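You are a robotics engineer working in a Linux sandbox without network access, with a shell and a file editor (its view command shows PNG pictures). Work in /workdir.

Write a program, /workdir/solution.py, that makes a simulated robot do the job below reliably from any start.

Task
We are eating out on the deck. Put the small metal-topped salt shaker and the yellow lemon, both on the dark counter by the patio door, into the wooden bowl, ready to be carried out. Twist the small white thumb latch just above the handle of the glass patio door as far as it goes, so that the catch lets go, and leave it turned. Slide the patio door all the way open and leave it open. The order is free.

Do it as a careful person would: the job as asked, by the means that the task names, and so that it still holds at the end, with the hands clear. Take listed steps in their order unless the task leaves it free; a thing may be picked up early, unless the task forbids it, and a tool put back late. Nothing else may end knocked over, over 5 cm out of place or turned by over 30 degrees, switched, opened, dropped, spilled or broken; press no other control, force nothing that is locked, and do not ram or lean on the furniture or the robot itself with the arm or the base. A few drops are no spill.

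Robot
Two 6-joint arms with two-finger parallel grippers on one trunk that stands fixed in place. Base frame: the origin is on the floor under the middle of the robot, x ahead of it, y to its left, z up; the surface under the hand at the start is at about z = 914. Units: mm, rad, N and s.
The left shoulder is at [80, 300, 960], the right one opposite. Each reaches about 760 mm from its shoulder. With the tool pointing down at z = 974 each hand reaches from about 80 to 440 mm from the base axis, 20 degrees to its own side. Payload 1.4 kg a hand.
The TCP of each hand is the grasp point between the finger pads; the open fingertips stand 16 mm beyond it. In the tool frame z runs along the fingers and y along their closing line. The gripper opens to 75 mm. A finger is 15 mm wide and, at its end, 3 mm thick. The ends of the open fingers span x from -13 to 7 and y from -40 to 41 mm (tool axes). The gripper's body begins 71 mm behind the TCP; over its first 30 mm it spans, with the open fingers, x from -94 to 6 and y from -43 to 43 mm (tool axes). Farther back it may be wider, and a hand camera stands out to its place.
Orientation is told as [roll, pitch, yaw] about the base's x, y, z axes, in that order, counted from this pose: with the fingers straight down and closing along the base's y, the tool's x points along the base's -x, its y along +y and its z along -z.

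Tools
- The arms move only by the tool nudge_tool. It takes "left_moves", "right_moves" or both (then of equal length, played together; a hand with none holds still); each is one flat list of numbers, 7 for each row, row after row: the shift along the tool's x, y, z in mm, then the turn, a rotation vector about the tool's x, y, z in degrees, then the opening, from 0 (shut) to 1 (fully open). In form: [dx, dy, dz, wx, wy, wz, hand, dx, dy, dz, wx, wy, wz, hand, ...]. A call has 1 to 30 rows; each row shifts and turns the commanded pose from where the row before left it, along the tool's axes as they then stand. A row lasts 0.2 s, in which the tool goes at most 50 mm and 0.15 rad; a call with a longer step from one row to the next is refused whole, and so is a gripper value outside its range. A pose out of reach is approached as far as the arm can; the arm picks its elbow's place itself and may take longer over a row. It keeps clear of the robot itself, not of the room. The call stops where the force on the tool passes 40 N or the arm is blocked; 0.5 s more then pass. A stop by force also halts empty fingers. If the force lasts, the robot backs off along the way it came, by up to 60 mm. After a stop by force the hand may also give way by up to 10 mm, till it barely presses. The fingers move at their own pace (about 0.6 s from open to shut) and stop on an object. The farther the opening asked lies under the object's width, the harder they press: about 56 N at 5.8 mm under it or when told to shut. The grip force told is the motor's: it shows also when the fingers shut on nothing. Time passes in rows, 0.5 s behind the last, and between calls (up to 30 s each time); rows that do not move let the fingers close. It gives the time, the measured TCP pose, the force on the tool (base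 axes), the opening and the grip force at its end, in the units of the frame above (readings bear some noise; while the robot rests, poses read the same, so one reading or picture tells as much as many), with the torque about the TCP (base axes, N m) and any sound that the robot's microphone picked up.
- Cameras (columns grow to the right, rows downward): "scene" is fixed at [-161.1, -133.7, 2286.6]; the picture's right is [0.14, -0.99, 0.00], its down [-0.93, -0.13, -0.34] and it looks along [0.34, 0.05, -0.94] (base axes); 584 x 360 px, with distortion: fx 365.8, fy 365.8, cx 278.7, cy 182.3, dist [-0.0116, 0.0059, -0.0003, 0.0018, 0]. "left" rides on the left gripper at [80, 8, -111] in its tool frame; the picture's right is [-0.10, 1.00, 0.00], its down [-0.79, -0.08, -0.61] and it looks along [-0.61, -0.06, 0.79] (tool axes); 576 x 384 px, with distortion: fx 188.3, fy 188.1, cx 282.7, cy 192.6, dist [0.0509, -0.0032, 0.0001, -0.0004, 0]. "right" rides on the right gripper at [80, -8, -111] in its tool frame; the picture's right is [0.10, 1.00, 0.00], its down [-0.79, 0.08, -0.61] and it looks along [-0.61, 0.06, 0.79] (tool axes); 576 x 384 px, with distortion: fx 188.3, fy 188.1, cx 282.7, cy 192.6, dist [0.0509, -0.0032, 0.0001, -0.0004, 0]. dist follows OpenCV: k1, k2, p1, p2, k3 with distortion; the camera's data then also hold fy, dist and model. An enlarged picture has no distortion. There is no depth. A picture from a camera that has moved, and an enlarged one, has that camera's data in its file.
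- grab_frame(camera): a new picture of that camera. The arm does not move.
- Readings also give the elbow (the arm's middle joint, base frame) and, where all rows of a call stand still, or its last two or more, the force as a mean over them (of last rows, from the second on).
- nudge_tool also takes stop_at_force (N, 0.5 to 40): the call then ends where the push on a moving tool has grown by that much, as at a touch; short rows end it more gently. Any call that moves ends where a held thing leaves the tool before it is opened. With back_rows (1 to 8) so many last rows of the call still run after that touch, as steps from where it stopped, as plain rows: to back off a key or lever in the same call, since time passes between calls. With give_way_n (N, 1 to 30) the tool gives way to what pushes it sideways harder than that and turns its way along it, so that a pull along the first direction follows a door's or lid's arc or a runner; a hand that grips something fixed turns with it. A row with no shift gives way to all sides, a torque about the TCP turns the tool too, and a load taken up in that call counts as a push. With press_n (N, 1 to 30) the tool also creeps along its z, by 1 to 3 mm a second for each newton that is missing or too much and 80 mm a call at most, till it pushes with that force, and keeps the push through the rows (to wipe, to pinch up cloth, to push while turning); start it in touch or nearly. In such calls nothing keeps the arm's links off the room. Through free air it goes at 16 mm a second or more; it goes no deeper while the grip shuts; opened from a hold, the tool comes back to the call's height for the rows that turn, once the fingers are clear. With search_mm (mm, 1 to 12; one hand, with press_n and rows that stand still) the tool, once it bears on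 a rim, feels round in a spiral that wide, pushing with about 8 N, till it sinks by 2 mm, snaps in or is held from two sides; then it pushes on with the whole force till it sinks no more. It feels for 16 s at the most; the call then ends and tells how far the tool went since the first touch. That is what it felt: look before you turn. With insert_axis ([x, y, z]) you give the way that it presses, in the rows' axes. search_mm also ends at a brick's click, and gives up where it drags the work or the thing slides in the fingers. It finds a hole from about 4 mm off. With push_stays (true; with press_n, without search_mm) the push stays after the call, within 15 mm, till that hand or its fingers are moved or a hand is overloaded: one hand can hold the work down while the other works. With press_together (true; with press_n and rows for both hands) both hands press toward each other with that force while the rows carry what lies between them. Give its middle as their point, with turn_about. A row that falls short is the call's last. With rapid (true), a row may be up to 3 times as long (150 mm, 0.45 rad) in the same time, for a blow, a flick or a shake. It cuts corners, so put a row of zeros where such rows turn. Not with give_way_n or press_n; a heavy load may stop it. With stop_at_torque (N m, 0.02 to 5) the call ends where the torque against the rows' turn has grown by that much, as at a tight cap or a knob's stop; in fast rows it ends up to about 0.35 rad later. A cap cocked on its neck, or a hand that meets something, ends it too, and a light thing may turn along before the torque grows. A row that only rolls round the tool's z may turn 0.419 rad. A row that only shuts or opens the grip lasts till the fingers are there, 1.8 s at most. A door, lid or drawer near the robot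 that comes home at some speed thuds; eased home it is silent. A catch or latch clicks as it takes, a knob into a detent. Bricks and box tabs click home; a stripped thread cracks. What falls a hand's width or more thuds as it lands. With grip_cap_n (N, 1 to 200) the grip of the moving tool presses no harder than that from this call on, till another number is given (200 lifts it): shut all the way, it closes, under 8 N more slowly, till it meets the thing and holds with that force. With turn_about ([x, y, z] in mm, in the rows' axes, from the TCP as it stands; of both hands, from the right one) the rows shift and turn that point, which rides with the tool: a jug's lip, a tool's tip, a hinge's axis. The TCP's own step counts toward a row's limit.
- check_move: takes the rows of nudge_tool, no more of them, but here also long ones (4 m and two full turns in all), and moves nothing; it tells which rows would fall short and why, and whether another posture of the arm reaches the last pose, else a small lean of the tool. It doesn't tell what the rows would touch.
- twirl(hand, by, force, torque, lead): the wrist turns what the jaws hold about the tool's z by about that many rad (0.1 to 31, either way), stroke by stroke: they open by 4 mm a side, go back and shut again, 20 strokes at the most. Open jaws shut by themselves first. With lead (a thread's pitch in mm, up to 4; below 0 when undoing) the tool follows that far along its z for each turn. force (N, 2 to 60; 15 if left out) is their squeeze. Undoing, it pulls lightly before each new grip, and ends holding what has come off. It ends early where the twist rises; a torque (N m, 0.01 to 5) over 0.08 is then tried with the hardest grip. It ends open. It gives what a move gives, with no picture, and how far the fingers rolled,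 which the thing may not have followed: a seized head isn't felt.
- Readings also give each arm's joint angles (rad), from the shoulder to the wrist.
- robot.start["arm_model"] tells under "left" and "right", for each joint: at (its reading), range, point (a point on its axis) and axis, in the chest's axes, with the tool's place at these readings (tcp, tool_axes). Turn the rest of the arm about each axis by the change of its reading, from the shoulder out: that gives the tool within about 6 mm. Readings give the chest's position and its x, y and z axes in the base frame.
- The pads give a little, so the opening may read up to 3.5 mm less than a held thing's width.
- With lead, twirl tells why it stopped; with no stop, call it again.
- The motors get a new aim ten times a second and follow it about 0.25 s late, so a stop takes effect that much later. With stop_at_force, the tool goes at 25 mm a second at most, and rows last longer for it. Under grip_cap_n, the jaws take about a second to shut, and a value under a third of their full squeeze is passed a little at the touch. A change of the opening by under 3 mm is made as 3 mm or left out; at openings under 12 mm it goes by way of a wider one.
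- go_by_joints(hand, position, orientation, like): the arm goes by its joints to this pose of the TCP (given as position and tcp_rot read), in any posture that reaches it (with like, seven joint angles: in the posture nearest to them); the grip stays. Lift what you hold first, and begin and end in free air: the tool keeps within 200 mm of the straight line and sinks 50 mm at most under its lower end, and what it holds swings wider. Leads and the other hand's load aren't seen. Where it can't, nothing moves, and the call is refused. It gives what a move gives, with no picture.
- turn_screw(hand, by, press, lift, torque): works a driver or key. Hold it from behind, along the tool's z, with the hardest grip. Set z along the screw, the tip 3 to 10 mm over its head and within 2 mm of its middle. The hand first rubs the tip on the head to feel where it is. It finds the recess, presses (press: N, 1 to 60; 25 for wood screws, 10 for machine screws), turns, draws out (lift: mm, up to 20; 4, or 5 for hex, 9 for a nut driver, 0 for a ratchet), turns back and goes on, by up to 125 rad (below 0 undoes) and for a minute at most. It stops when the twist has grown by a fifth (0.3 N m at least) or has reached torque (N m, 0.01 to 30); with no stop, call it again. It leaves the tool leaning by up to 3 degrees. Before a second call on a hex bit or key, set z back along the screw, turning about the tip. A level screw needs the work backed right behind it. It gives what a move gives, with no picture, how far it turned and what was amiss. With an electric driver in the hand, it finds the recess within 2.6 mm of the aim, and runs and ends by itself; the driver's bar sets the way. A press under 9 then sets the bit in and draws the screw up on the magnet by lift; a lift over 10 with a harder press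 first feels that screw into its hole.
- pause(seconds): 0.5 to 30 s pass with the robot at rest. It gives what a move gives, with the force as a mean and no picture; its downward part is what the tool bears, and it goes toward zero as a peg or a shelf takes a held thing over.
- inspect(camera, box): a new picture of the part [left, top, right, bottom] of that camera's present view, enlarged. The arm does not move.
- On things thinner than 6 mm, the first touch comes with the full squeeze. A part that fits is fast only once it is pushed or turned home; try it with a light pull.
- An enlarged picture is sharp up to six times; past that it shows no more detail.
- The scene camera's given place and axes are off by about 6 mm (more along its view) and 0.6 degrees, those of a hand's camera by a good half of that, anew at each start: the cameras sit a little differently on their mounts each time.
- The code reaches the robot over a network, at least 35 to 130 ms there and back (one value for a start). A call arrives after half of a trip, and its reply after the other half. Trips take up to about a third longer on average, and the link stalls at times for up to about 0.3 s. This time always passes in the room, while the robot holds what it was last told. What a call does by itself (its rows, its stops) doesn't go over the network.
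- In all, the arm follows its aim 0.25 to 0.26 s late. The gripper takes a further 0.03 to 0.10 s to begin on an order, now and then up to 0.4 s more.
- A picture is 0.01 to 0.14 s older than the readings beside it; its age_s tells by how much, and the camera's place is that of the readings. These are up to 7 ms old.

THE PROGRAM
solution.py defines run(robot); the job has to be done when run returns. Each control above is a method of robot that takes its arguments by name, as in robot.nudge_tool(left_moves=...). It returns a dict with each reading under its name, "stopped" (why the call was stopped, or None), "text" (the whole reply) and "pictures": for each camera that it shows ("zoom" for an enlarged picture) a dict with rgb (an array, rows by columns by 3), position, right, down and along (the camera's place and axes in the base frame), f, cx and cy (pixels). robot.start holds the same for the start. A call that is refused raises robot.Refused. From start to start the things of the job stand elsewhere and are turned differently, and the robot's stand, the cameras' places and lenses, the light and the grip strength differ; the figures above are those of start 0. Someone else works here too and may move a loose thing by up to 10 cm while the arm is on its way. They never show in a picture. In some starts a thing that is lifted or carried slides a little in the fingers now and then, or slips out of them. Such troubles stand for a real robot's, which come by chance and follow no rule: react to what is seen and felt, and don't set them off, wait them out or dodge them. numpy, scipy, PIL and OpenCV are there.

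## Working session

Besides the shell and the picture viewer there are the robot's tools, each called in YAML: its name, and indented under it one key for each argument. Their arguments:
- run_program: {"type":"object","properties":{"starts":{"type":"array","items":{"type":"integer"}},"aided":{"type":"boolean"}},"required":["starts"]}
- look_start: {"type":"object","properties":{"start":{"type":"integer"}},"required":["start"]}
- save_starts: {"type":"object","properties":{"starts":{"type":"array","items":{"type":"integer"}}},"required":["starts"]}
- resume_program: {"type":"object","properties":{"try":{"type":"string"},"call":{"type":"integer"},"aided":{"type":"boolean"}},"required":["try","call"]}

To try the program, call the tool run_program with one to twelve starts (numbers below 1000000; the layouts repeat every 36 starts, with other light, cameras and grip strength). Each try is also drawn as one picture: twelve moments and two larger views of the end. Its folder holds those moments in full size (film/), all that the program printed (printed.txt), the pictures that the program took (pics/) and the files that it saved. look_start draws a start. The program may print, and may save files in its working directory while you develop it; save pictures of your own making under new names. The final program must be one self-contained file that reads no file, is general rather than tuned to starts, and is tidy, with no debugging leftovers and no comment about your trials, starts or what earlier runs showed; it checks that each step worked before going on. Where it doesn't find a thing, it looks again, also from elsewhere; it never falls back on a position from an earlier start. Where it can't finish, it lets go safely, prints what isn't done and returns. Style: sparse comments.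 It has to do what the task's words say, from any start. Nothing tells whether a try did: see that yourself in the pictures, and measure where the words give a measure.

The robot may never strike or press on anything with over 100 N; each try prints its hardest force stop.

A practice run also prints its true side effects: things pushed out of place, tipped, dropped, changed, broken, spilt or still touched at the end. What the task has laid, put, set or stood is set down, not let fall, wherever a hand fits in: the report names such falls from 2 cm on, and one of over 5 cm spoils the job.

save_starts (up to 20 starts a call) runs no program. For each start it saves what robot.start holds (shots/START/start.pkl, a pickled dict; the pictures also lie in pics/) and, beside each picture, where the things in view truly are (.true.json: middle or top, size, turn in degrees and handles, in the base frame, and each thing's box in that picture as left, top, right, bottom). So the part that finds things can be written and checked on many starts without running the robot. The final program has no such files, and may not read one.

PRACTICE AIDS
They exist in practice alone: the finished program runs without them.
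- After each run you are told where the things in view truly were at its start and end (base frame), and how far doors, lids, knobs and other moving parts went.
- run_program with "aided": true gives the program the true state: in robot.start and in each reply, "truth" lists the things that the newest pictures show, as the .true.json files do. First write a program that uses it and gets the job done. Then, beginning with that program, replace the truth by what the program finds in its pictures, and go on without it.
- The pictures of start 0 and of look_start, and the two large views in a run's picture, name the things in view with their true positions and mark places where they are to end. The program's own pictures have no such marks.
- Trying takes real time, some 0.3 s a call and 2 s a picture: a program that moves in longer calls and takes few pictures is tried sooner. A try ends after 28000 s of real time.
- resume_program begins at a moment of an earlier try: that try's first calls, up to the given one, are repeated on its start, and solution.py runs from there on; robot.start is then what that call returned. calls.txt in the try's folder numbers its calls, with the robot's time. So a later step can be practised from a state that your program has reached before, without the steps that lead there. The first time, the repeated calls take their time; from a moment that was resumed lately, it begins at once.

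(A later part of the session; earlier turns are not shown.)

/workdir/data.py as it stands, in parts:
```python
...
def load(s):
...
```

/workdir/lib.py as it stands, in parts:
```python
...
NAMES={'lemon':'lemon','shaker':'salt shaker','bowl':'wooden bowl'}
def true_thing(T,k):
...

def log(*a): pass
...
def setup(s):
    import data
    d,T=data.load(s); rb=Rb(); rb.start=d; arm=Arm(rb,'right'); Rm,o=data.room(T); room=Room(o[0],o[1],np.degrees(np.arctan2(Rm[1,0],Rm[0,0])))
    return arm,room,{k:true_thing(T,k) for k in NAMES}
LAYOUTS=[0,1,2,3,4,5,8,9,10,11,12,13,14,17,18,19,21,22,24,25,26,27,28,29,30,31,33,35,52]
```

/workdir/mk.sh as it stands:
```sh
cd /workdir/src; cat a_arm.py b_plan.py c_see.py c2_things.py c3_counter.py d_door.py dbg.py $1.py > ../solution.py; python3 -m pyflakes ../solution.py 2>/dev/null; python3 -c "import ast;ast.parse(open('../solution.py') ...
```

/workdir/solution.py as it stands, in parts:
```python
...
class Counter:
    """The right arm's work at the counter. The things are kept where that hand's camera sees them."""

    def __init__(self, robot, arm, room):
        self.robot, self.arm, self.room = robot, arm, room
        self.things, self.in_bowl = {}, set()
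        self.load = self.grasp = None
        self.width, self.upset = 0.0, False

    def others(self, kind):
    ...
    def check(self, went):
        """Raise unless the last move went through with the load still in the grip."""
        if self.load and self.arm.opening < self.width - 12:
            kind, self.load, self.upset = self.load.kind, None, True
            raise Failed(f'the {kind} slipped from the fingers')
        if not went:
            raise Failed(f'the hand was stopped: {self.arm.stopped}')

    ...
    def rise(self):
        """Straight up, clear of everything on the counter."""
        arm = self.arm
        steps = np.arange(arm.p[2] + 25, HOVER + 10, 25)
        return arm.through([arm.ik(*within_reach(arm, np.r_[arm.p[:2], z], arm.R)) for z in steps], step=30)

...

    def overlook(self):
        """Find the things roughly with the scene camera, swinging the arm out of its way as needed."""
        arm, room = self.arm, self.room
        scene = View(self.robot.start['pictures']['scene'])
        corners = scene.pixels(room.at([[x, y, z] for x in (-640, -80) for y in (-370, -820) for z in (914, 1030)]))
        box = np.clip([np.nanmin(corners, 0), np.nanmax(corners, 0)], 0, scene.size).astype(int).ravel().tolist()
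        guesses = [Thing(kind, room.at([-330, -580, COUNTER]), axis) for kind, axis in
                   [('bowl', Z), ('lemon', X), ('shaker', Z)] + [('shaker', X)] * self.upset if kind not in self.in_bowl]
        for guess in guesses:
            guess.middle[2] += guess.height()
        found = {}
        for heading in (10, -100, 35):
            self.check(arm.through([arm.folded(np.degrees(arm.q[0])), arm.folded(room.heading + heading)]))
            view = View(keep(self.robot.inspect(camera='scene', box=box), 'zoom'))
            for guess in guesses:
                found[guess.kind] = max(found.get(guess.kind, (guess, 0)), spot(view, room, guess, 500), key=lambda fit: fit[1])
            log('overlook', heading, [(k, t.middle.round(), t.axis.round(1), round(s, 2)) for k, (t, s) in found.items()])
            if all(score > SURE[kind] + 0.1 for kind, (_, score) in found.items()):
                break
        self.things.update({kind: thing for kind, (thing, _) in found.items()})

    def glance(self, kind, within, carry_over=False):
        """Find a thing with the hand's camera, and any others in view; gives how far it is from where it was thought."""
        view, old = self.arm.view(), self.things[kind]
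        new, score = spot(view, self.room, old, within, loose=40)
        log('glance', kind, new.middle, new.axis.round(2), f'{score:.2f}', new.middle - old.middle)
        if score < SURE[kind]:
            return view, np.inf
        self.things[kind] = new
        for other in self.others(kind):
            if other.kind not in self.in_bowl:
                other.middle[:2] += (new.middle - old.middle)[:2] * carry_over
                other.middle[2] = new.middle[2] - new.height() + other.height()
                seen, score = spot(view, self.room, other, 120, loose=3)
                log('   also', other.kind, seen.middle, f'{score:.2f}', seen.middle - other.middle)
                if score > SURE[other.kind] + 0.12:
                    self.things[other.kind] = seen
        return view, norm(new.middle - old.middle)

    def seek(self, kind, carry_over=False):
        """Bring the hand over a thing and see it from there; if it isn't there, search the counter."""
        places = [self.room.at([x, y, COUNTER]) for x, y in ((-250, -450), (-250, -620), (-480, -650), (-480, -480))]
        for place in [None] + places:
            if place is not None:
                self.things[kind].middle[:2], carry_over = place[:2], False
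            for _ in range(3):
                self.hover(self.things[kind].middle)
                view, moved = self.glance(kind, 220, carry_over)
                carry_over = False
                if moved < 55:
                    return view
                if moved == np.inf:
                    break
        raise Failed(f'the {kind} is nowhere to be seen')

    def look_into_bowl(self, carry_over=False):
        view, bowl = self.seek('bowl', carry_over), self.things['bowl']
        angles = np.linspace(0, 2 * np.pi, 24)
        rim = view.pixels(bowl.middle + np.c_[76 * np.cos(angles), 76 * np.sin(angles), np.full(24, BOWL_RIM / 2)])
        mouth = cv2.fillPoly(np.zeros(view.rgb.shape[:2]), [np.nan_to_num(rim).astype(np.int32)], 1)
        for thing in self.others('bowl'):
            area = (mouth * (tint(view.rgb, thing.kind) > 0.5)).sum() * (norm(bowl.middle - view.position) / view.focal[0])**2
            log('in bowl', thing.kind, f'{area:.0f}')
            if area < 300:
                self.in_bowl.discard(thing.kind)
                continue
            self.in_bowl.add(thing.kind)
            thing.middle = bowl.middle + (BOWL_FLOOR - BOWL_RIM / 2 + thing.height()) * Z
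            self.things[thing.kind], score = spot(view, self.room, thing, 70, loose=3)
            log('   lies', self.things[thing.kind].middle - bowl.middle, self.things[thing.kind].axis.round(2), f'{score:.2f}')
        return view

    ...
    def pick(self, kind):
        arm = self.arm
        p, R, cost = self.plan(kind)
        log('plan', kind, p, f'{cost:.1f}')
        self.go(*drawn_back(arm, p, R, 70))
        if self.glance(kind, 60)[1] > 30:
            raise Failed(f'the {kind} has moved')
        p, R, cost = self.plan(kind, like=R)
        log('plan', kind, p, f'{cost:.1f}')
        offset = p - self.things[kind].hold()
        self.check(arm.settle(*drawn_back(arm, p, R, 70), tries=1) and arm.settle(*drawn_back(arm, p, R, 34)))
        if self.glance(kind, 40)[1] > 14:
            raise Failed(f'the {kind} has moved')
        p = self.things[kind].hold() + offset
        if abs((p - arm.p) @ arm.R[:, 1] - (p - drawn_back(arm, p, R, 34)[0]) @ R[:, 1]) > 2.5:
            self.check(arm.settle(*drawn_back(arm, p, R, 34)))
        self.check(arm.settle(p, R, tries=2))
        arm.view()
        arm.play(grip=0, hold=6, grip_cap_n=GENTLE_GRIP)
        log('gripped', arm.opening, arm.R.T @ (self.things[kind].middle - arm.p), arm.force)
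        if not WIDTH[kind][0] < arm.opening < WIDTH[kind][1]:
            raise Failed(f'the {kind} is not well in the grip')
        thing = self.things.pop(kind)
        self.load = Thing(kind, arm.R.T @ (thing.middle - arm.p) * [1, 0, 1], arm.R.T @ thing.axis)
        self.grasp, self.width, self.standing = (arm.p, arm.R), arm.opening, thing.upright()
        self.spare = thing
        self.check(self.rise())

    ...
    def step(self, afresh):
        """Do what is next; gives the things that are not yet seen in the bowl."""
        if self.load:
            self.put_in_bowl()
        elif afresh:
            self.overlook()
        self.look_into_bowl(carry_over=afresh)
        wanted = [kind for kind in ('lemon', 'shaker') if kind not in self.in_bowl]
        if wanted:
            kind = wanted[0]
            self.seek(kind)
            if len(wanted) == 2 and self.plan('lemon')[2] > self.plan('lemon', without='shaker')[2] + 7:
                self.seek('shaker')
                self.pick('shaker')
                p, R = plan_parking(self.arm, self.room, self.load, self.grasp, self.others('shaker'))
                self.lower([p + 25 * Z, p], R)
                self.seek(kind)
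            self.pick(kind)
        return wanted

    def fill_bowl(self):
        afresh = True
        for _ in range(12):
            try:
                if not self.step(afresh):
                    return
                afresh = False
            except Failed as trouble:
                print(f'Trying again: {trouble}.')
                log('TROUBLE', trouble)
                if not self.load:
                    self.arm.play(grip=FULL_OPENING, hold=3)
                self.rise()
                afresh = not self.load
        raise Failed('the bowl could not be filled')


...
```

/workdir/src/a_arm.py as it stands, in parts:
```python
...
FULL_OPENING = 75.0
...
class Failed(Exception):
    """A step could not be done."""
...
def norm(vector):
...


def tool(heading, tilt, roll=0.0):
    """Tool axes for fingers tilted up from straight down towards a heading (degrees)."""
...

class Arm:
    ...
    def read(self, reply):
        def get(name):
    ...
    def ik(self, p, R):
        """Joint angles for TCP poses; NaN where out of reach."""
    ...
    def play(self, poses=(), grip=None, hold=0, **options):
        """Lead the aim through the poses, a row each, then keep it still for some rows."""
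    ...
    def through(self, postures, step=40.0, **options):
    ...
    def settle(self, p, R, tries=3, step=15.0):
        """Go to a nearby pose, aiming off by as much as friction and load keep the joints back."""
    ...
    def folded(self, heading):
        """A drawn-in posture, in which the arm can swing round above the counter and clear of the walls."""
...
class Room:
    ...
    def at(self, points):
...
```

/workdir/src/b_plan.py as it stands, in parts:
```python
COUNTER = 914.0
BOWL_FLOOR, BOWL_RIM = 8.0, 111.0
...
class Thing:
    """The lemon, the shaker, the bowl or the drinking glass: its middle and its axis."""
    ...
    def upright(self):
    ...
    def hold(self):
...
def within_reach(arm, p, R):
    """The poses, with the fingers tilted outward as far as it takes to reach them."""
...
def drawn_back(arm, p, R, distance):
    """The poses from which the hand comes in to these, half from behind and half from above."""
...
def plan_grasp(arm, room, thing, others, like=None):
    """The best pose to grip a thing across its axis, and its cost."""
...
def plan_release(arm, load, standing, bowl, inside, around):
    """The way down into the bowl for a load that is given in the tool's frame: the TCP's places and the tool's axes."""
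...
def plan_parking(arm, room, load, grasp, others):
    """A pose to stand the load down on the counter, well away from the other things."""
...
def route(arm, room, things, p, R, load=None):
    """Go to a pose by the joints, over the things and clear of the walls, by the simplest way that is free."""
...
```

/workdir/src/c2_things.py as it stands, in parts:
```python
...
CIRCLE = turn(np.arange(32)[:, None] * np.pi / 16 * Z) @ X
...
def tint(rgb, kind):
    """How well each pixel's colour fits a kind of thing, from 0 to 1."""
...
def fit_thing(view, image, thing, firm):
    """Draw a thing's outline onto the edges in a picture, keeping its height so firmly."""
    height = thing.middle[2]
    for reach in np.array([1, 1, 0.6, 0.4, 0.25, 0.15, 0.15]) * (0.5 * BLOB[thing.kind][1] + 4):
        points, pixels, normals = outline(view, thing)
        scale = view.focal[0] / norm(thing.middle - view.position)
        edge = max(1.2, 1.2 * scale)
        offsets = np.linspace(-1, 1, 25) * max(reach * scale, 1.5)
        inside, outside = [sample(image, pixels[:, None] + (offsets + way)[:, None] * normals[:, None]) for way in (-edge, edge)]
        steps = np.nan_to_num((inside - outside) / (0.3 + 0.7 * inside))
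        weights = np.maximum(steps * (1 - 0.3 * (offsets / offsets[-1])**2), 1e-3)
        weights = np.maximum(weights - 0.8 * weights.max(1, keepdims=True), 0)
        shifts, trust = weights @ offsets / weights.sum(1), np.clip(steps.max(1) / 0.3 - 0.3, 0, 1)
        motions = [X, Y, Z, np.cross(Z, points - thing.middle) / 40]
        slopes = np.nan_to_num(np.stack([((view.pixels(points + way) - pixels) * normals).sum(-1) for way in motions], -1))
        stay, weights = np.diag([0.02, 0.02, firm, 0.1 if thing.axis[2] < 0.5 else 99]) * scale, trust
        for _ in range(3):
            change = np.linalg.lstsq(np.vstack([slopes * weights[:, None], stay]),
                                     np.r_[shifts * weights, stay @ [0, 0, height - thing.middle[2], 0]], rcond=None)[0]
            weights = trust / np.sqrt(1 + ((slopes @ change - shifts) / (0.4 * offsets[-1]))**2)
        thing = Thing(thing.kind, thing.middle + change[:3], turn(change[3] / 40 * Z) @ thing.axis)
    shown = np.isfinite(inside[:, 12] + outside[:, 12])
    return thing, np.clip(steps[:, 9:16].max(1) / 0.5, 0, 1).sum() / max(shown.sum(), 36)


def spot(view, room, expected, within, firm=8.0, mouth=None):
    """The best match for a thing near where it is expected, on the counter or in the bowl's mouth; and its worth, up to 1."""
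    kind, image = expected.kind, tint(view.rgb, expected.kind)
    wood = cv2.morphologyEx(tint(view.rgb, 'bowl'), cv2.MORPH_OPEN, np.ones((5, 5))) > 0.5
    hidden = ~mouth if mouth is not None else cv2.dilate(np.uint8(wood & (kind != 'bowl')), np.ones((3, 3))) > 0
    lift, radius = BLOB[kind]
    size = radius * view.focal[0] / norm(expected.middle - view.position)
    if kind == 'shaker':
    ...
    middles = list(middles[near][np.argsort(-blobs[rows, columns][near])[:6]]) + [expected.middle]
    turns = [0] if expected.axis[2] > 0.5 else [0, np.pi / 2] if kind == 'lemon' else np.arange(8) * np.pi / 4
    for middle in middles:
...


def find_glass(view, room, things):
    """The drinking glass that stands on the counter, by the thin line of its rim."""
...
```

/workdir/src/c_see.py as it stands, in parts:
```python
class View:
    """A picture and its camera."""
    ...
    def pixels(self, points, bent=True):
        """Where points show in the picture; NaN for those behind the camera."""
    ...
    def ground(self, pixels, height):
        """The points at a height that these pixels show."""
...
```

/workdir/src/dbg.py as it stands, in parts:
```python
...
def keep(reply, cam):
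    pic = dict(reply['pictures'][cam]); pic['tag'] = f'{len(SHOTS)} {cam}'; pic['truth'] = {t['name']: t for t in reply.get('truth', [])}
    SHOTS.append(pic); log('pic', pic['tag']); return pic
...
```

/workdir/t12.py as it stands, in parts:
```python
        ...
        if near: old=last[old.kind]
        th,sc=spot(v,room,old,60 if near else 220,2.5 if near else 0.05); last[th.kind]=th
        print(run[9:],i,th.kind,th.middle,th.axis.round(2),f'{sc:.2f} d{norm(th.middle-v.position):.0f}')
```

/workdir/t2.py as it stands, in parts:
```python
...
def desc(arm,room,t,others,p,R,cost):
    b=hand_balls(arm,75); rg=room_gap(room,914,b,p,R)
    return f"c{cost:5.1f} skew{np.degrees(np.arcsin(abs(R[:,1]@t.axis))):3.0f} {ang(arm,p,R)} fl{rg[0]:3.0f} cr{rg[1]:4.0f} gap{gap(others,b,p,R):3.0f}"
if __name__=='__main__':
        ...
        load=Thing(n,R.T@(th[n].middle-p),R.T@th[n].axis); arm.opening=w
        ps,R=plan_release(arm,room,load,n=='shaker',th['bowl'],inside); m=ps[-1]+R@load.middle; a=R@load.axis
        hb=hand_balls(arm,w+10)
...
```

View /workdir/v/a.png

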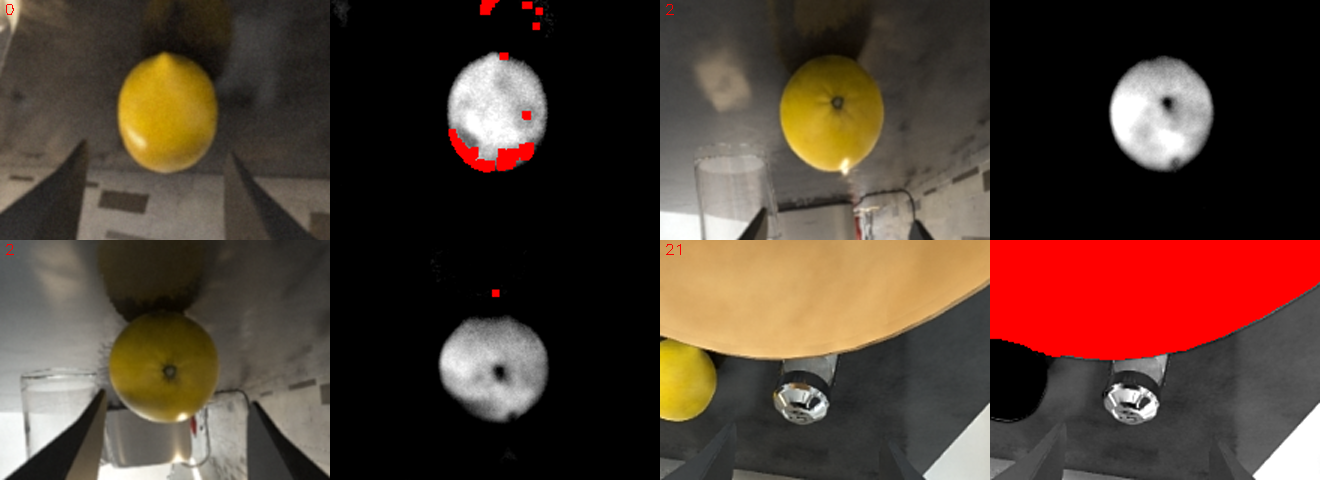

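```bash
cd /workdir && cat > ed.py <<'E'
def sub(path, old, new, count=1):
    s=open(path).read()
    assert old in s, (path, old)
    open(path,'w').write(s.replace(old,new,count))
E
python3 - <<'E'
from ed import sub
p='src/c2_things.py'
sub(p,'''keeping its height so firmly."""''','''keeping its height and its turn so firmly."""''')
sub(p,'[0.02, 0.02, firm, 0.1 if thing.axis[2] < 0.5 else 99]','[0.02, 0.02, firm[0], 99 if thing.upright() else firm[1]]')
sub(p,'firm=8.0, mouth','firm=(8, 0.1), mouth')
sub(p,"cv2.MORPH_OPEN, np.ones((5, 5))) > 0.5","cv2.MORPH_OPEN, np.ones((13, 13))) > 0.5")
sub(p,"turns = [0] if expected.axis[2] > 0.5 else","turns = [0] if expected.upright() or firm[1] > 1 else")
sub('t12.py','2.5 if near else 0.05','(2.5,99) if near else (0.05,0.1)')
E
python3 t12.py | grep -v bowl
cat > src/c3_counter.py <<'E'


SURE = {'lemon': 0.75, 'shaker': 0.52, 'bowl': 0.6}
WIDTH = {'lemon': (46, 73), 'shaker': (28, 46)}
GENTLE_GRIP, HARD_GRIP = 22, 200
HOVER = COUNTER + 205


class Counter:
    """The right arm's work at the counter. The things are kept where that hand's camera sees them."""

    def __init__(self, robot, arm, room):
        self.robot, self.arm, self.room = robot, arm, room
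        self.things, self.in_bowl = {}, set()
        self.load = self.grasp = None
        self.width, self.standing, self.upset = 0.0, True, False

    def others(self, *kinds):
        return [thing for thing in self.things.values() if thing.kind not in kinds]

    def check(self, went):
        """Raise unless the last move went through with the load still in the grip."""
        if self.load and self.arm.opening < self.width - 12:
            kind, self.load, self.upset = self.load.kind, None, True
            raise Failed(f'the {kind} slipped from the fingers')
        if not went:
            raise Failed(f'the hand was stopped: {self.arm.stopped}')

    def go(self, p, R):
        self.check(route(self.arm, self.room, self.others(), p, R, self.load))

    def rise(self):
        """Straight up, clear of everything on the counter."""
        arm = self.arm
        steps = np.arange(arm.p[2] + 25, HOVER + 10, 25)
        return arm.through([arm.ik(*within_reach(arm, np.r_[arm.p[:2], z], arm.R)) for z in steps], step=30)

    def hover(self, point):
        x, y, _ = point - self.arm.base
        place = point - np.array([x, y, 0]) / np.hypot(x, y) * np.interp(np.hypot(x, y), [420, 680], [50, 150])
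        self.go(*within_reach(self.arm, np.r_[place[:2], HOVER], tool(np.degrees(np.arctan2(y, x)), 33)))

    def overlook(self):
        """Find the things roughly with the scene camera, swinging the arm out of its way as needed."""
        arm, room = self.arm, self.room
        scene = View(self.robot.start['pictures']['scene'])
        corners = scene.pixels(room.at([[x, y, z] for x in (-640, -80) for y in (-370, -860) for z in (914, 1030)]))
        box = np.clip([np.nanmin(corners, 0), np.nanmax(corners, 0)], 0, scene.size).astype(int).ravel().tolist()
        guesses = [Thing(kind, room.at([-330, -580, COUNTER]), axis) for kind, axis in
                   [('bowl', Z), ('lemon', X), ('shaker', Z)] + [('shaker', X)] * self.upset if kind not in self.in_bowl]
        for guess in guesses:
            guess.middle[2] += guess.height()
        found = {}
        for heading in (10, -100, 35):
            self.check(arm.through([arm.folded(np.degrees(arm.q[0])), arm.folded(room.heading + heading)]))
            view = View(keep(self.robot.inspect(camera='scene', box=box), 'zoom'))
            fits = [spot(view, room, guess, 500) for guess in guesses]
            fits.append(find_glass(view, room, [thing for thing, _ in fits]))
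            for thing, score in fits:
                found[thing.kind] = max(found.get(thing.kind, (thing, 0)), (thing, score), key=lambda fit: fit[1])
            log('overlook', heading, [(k, t.middle.round(), t.axis.round(1), round(s, 2)) for k, (t, s) in found.items()])
            if all(score > SURE[kind] + 0.12 for kind, (_, score) in found.items() if kind in SURE):
                break
        self.things.update({kind: thing for kind, (thing, _) in found.items()})

    def glance(self, kind, carry_over):
        """Find a thing with the hand's camera, and any others in view; gives how far it is from where it was thought."""
        view, old = self.arm.view(), self.things[kind]
        new, score = spot(view, self.room, old, 220, firm=(0.05, 0.1))
        log('glance', kind, new.middle, new.axis.round(2), f'{score:.2f}', new.middle - old.middle)
        if score < SURE[kind]:
            return view, np.inf
        self.things[kind], moved = new, norm(new.middle - old.middle)
        for other in self.others(kind, *self.in_bowl):
            if carry_over and moved < 75:
                other.middle[:2] += (new.middle - old.middle)[:2]
            other.middle[2] = new.middle[2] - new.height() + other.height()
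            if other.kind in SURE:
                seen, score = spot(view, self.room, other, 120)
                log('   also', other.kind, seen.middle, f'{score:.2f}', seen.middle - other.middle)
                if score > SURE[other.kind] + 0.2:
                    self.things[other.kind] = seen
        return view, moved

    def seek(self, kind, carry_over=False):
        """Bring the hand over a thing and see it from there; if it isn't there, search the counter."""
        places = [self.room.at([x, y, COUNTER]) for x, y in ((-250, -450), (-250, -620), (-480, -650), (-480, -480))]
        for place in [None] + places:
            if place is not None:
                self.things[kind].middle[:2], carry_over = place[:2], False
            for _ in range(3):
                self.hover(self.things[kind].middle)
                view, moved = self.glance(kind, carry_over)
                carry_over = False
                if moved < 55:
                    return view
                if moved == np.inf:
                    break
        raise Failed(f'the {kind} is nowhere to be seen')

    def sight(self, kind, within):
        """From close by, correct a thing's place, mainly across the line of sight."""
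        view, thing = self.arm.view(), self.things[kind]
        seen, score = spot(view, self.room, thing, 60, firm=(2.5, 99))
        shift, ray = seen.middle - thing.middle, (thing.middle - view.position) / norm(thing.middle - view.position)
        log('sight', kind, seen.middle, seen.axis.round(2), f'{score:.2f}', shift)
        shift -= 0.5 * (shift @ ray) * ray
        if score < SURE[kind] - 0.08 or norm(shift) > within:
            raise Failed(f'the {kind} is not where it was')
        thing.middle += shift

    def look_into_bowl(self, carry_over=False):
        view, bowl = self.seek('bowl', carry_over), self.things['bowl']
        rim = view.pixels(bowl.middle + 78 * CIRCLE + BOWL_RIM / 2 * Z)
        mouth = cv2.fillPoly(np.zeros(view.rgb.shape[:2]), [np.nan_to_num(rim).astype(np.int32)], 1) > 0
        for kind, colour in [('lemon', 'lemon')] + [('shaker', 'pale')] * (not self.load):
            if self.load and self.load.kind == kind:
                continue
            rows, columns = np.nonzero(mouth & (cv2.medianBlur(tint(view.rgb, colour), 5) > 0.5))
            area = len(rows) * (norm(bowl.middle - view.position) / view.focal[0])**2
            log('in bowl', kind, f'{area:.0f}')
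            if area < 300:
                self.in_bowl.discard(kind)
                continue
            self.in_bowl.add(kind)
            thing = self.things.setdefault(kind, Thing(kind, bowl.middle, X))
            thing.middle = view.ground([columns.mean(), rows.mean()], bowl.middle[2] + BOWL_FLOOR - BOWL_RIM / 2 + thing.height())[0]
            if kind == 'lemon':
                self.things[kind] = spot(view, self.room, thing, 40, firm=(8, 0.6), mouth=mouth)[0]
            log('   lies', self.things[kind].middle - bowl.middle, self.things[kind].axis.round(2))

    def plan(self, kind, like=None, without=None):
        return plan_grasp(self.arm, self.room, self.things[kind], self.others(kind, without), like)

    def pick(self, kind):
        arm = self.arm
        p, R, cost = self.plan(kind)
        log('plan', kind, p, f'{cost:.1f}')
        self.go(*drawn_back(arm, p, R, 70))
        self.sight(kind, within=28)
        p, R, cost = self.plan(kind, like=R)
        log('plan', kind, p, f'{cost:.1f}')
        offset = p - self.things[kind].hold()
        self.check(arm.settle(*drawn_back(arm, p, R, 70), tries=1) and arm.settle(*drawn_back(arm, p, R, 34)))
        self.sight(kind, within=14)
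        p = self.things[kind].hold() + offset
        if abs((p - arm.p) @ arm.R[:, 1] - (p - drawn_back(arm, p, R, 34)[0]) @ R[:, 1]) > 2.5:
            self.check(arm.settle(*drawn_back(arm, p, R, 34)))
        self.check(arm.settle(p, R, tries=2))
        arm.play(grip=0, hold=6, grip_cap_n=GENTLE_GRIP)
        log('gripped', arm.opening, arm.R.T @ (self.things[kind].middle - arm.p), arm.force)
        if not WIDTH[kind][0] < arm.opening < WIDTH[kind][1]:
            raise Failed(f'the {kind} is not well in the grip')
        thing = self.things.pop(kind)
        self.load = Thing(kind, arm.R.T @ (thing.middle - arm.p) * [1, 0, 1], arm.R.T @ thing.axis)
        self.grasp, self.width, self.standing = (arm.p, arm.R), arm.opening, thing.upright()
        self.check(self.rise())

    def lower(self, places, R):
        """Take the load down through these places till it is borne, and let go of it."""
        arm = self.arm
        self.go(*within_reach(arm, np.r_[places[0][:2], max(places[0][2] + 75, HOVER - 15)], R))
        self.check(arm.settle(*within_reach(arm, places[0] + 45 * Z, R), tries=2))
        view = arm.view()
        seen, score = spot(view, self.room, self.things['bowl'], 120)
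        log('bowl again', f'{score:.2f}', seen.middle - self.things['bowl'].middle)
        for place in places:
            self.check(arm.settle(*within_reach(arm, place, R), tries=1, step=10))
        for _ in range(4):
            height = arm.p[2]
            self.check(arm.through([arm.ik(*within_reach(arm, arm.aim[0] - 6 * Z, arm.aim[1]))]))
            log('down', arm.p - places[-1], arm.force, arm.opening)
            if height - arm.p[2] < 3:
                break
        load, self.load = self.load, None
        axis = Z if self.standing else arm.R @ load.axis * [1, 1, 0]
        self.things[load.kind] = Thing(load.kind, arm.p + arm.R @ load.middle, axis / norm(axis))
        arm.play(grip=arm.opening + 12, hold=4)
        self.check(self.rise())
        arm.play(grip=FULL_OPENING, hold=1)

    def put_in_bowl(self):
        self.look_into_bowl()
        inside = [self.things[kind] for kind in self.in_bowl]
        self.lower(*plan_release(self.arm, self.load, self.standing, self.things['bowl'], inside, self.others('bowl', *self.in_bowl)))

    def step(self, afresh):
        """Do what is next; gives the things that are not yet seen in the bowl."""
        if self.load:
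            self.put_in_bowl()
        elif afresh:
            self.overlook()
        self.look_into_bowl(carry_over=afresh)
        wanted = [kind for kind in ('lemon', 'shaker') if kind not in self.in_bowl]
        if wanted:
            kind = wanted[0]
            self.seek(kind)
            if len(wanted) == 2 and self.plan('lemon')[2] > self.plan('lemon', without='shaker')[2] + 7:
                self.seek('shaker')
                self.pick('shaker')
                p, R = plan_parking(self.arm, self.room, self.load, self.grasp, self.others())
                self.lower([p + 25 * Z, p], R)
                self.seek(kind)
            self.pick(kind)
        return wanted

    def fill_bowl(self):
        afresh = True
        for _ in range(12):
            try:
                if not self.step(afresh):
                    return
                afresh = False
            except Failed as trouble:
                print(f'Trying again: {trouble}.')
                log('TROUBLE', trouble)
                if not self.load:
                    self.arm.play(grip=FULL_OPENING, hold=3)
                self.rise()
                afresh = not self.load
        raise Failed('the bowl could not be filled')
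E
python3 - <<'E'
from ed import sub
sub('lib.py',"    return arm,room,{k:true_thing(T,k) for k in NAMES}","    return arm,room,{k:true_thing(T,k) for k in NAMES}|({'glass':Thing('glass',T['tumbler']['centre'],Z)} if 'tumbler' in T else {})")
sub('t2.py',"fl{rg[0]:3.0f} cr{rg[1]:4.0f}","fl{rg:3.0f}")
sub('t2.py',"plan_release(arm,room,load,n=='shaker',th['bowl'],inside)","plan_release(arm,load,n=='shaker',th['bowl'],inside,[v for k,v in th.items() if k=='glass'])")
E
python3 t2.py
```

```text
0 2 lemon [ 402.2 -744.3  952.8] [-0.8  0.5  0. ] 0.99 d322
0 3 lemon [ 405.  -748.5  951.6] [-0.8  0.5  0. ] 0.98 d204
0 4 lemon [ 406.3 -749.8  949.3] [-0.8  0.5  0. ] 0.80 d164
0 9 shaker [ 360.4 -577.3  955.5] [0. 0. 1.] 0.74 d283
0 10 shaker [ 361.1 -577.   955.4] [0. 0. 1.] 0.70 d203
0 11 shaker [ 361.5 -577.7  955.4] [0. 0. 1.] 0.68 d166
21 2 lemon [ 421.1 -775.1  946.5] [-0.8  0.6  0. ] 0.98 d312
21 3 shaker [ 365.4 -664.1  956.1] [0. 0. 1.] 0.74 d283
21 4 shaker [ 369.3 -676.2  956.1] [0. 0. 1.] 0.67 d203
2 2 lemon [ 475.3 -781.2  945.1] [0.2 1.  0. ] 1.00 d347
2 3 lemon [ 477.8 -781.4  945.6] [0.2 1.  0. ] 0.99 d189
2 4 lemon [ 476.3 -787.4  948.3] [0.2 1.  0. ] 0.78 d170
2 9 shaker [ 429.3 -608.4  961.6] [0. 0. 1.] 0.83 d296
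2 10 shaker [ 430.8 -605.2  961.5] [0. 0. 1.] 0.73 d201
2 11 shaker [ 430.5 -606.5  961.4] [0. 0. 1.] 0.78 d170
37 4 lemon [ 380.6 -712.1  947.6] [ 0.4 -0.9  0. ] 1.00 d316
37 5 lemon [ 379.7 -709.4  947.4] [ 0.4 -0.9  0. ] 0.99 d193
37 6 lemon [ 382.3 -707.7  947.3] [ 0.4 -0.9  0. ] 0.99 d161
37 11 shaker [ 342.9 -584.6  958.7] [0. 0. 1.] 0.77 d285
37 12 shaker [ 340.3 -581.5  958.6] [0. 0. 1.] 0.72 d198
37 13 shaker [ 341.6 -579.4  958.8] [0. 0. 1.] 0.70 d168
 0 | c  2.6 skew 18 t36 h -8 sl-10 fl  8 gap 25 > t20 h 47 sl  8 off 9 z951 pitch-10 gaps 26  9 | c  0.0 skew  0 t28 h   > t24 h-54 sl -2 off24 z966 pitch 85 gaps 17  7 0.6s
 1 | c  1.0 skew 13 t32 h  0 sl  0 fl 10 gap 23 > t20 h-23 sl -8 off 9 z959 pitch 11 gaps 25  9 | c  0.0 skew  0 t28 h   > t24 h 69 sl  0 off24 z966 pitch 86 gaps 18  6 0.6s
 2 | c  4.4 skew  4 t56 h-41 sl 15 fl  5 gap 24 > t28 h  7 sl  6 off 9 z959 pitch 28 gaps 26  7 | c  0.0 skew  0 t32 h   > t36 h-77 sl  0 off24 z966 pitch 86 gaps 17  4 0.5s
 3 | c 12.4 skew 10 t52 h-41 sl 19 fl  3 gap 20 > t24 h-39 sl -7 off 9 z951 pitch 21 gaps 26  8 | c  0.0 skew  0 t32 h   > t36 h 62 sl  0 off24 z966 pitch 86 gaps 15  4 0.5s
 4 | c  2.2 skew 12 t32 h  0 sl-12 fl  7 gap 25 > t20 h 47 sl  8 off 9 z951 pitch -7 gaps 26  9 | c  0.0 skew  0 t32 h   > t36 h-38 sl  0 off24 z966 pitch 86 gaps 15  4 0.6s
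 5 | c  4.5 skew 22 t40 h -8 sl 11 fl  7 gap 19 > t20 h-23 sl -8 off 9 z951 pitch-11 gaps 26  9 | c  0.0 skew  0 t28 h   > t24 h 70 sl  0 off24 z966 pitch 86 gaps 17  7 0.5s
 8 | c  0.2 skew  1 t36 h-40 sl  0 fl 10 gap 29 > t24 h -1 sl  7 off 9 z959 pitch 13 gaps 25  9 | c  0.0 skew  0 t28 h   > t28 h-85 sl  3 off24 z966 pitch 87 gaps 15  3 0.5s
 9 | c  7.4 skew  6 t56 h 65 sl -5 fl  7 gap 13 > t28 h  1 sl -6 off 9 z959 pitch-28 gaps 26  7 | c  0.0 skew  0 t32 h   > t36 h 85 sl  0 off24 z966 pitch 86 gaps 17  3 0.5s
10 | c  0.1 skew  3 t32 h-16 sl  0 fl 10 gap 43 > t24 h -2 sl  7 off 9 z959 pitch  9 gaps 25  9 | c  0.0 skew  0 t32 h   > t32 h-85 sl  3 off24 z966 pitch 87 gaps 15  2 0.6s
11 | c  0.9 skew  3 t52 h-40 sl  0 fl 11 gap 30 > t28 h-15 sl -8 off 9 z959 pitch 24 gaps 25  7 | c  0.0 skew  0 t28 h   > t28 h 69 sl -3 off24 z966 pitch 87 gaps 16  3 0.5s
12 | c  4.2 skew 10 t44 h 57 sl-12 fl  7 gap 42 > t24 h -1 sl  7 off 9 z951 pitch 16 gaps 26  8 | c  0.0 skew  0 t28 h   > t24 h-85 sl -0 off24 z966 pitch 86 gaps 16  6 0.5s
13 | c 10.1 skew 16 t32 h-24 sl-21 fl  3 gap 17 > t20 h-23 sl -8 off 9 z951 pitch  2 gaps 26  9 | c  0.0 skew  0 t32 h   > t36 h 85 sl -0 off24 z966 pitch 86 gaps 14  4 0.5s
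14 | c  6.6 skew 11 t24 h 41 sl-19 fl  4 gap 22 > t20 h-23 sl -8 off 9 z951 pitch  1 gaps 26  9 | c  0.0 skew  0 t28 h   > t24 h 69 sl -0 off24 z966 pitch 86 gaps 17  6 0.6s
17 | c 31.8 skew  7 t56 h 32 sl-24 fl -0 gap  2 > t24 h -1 sl  7 off 9 z959 pitch 25 gaps 28 10 | c  0.2 skew  0 t40 h   > t40 h-77 sl  4 off24 z966 pitch 86 gaps 14  1 0.5s
18 | c  9.5 skew 22 t56 h 57 sl-15 fl  5 gap 15 > t24 h -1 sl  7 off 9 z951 pitch 21 gaps 26  8 | c  0.0 skew  0 t28 h   > t24 h-77 sl  0 off24 z966 pitch 86 gaps 18  6 0.5s
19 | c 13.3 skew  1 t44 h-33 sl 16 fl  4 gap  8 > t24 h -1 sl  7 off 9 z951 pitch 18 gaps 26  8 | c  0.0 skew  0 t32 h   > t32 h-77 sl  3 off24 z966 pitch 87 gaps 13  3 0.5s
21 | c 30.9 skew 13 t40 h -8 sl-11 fl  7 gap -1 > t20 h 47 sl  8 off 9 z951 pitch-15 gaps 26  9 | c  0.7 skew  0 t44 h-6 > t44 h-30 sl  0 off24 z966 pitch 90 gaps 10  2 0.6s
22 | c  7.0 skew 29 t48 h-32 sl 13 fl  6 gap 28 > t20 h-23 sl -8 off 9 z951 pitch-14 gaps 26  9 | c  0.0 skew  0 t32 h   > t36 h 70 sl  0 off24 z966 pitch 86 gaps 14  5 0.5s
24 | c 15.4 skew 20 t36 h-16 sl-17 fl  4 gap 11 > t20 h 47 sl  8 off 9 z951 pitch -4 gaps 26  9 | c  0.0 skew  0 t28 h   > t24 h-54 sl -2 off24 z966 pitch 85 gaps 17  7 0.5s
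25 | c  3.3 skew 13 t56 h 57 sl-10 fl  8 gap 24 > t28 h  7 sl  6 off 9 z959 pitch 23 gaps 26  7 | c  0.0 skew  0 t32 h   > t36 h-69 sl  0 off24 z966 pitch 86 gaps 17  4 0.5s
26 | c  0.4 skew  2 t24 h-72 sl  0 fl 10 gap 23 > t20 h-23 sl -8 off 9 z959 pitch -6 gaps 25  9 | c  0.0 skew  0 t32 h   > t36 h 85 sl  0 off24 z966 pitch 86 gaps 18  3 0.6s
27 | c  0.5 skew  6 t28 h-16 sl  3 fl  8 gap 25 > t20 h-23 sl -8 off 9 z959 pitch  8 gaps 25  9 | c  0.0 skew  0 t28 h   > t24 h 77 sl -0 off24 z966 pitch 86 gaps 18  6 0.5s
28 | c  1.0 skew 11 t32 h 16 sl -0 fl 10 gap 22 > t24 h -1 sl  7 off 9 z959 pitch  7 gaps 25  9 | c  0.0 skew  0 t32 h   > t28 h-85 sl  0 off24 z966 pitch 86 gaps 16  2 0.5s
29 | c  1.5 skew  2 t40 h-48 sl  4 fl  7 gap 22 > t24 h -1 sl  7 off 9 z959 pitch-17 gaps 25  9 | c  0.0 skew  0 t32 h   > t32 h-85 sl  3 off24 z966 pitch 87 gaps 15  2 0.5s
30 | c  0.4 skew  4 t44 h  0 sl  0 fl 10 gap 50 > t24 h-39 sl -7 off 9 z959 pitch 20 gaps 25  9 | c  0.0 skew  0 t32 h   > t36 h 62 sl -0 off24 z966 pitch 86 gaps 17  4 0.6s
31 | c  3.6 skew 12 t36 h 57 sl-14 fl  6 gap 41 > t20 h 47 sl  8 off 9 z951 pitch 10 gaps 26  9 | c  0.0 skew  0 t32 h   > t36 h-38 sl  0 off24 z966 pitch 86 gaps 15  4 0.5s
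33 | c  2.0 skew  4 t48 h-41 sl  9 fl  9 gap 30 > t28 h  1 sl -6 off 9 z959 pitch-19 gaps 26  7 | c  0.0 skew  0 t32 h   > t32 h 77 sl -3 off24 z966 pitch 87 gaps 15  1 0.5s
35 | c  0.6 skew  5 t32 h  8 sl  0 fl 10 gap 27 > t20 h-23 sl -8 off 9 z959 pitch-13 gaps 25  9 | c  0.0 skew  0 t28 h   > t24 h 77 sl  0 off24 z966 pitch 86 gaps 18  6 0.5s
52 | c  5.4 skew 12 t52 h 57 sl-14 fl  6 gap 19 > t28 h  1 sl -6 off 9 z959 pitch-24 gaps 26  7 | c  0.1 skew  0 t36 h   > t36 h 77 sl  0 off24 z966 pitch 90 gaps 16  3 0.6s
```

```bash
cd /workdir && sh mk.sh x15
```

```text
(no output)
```

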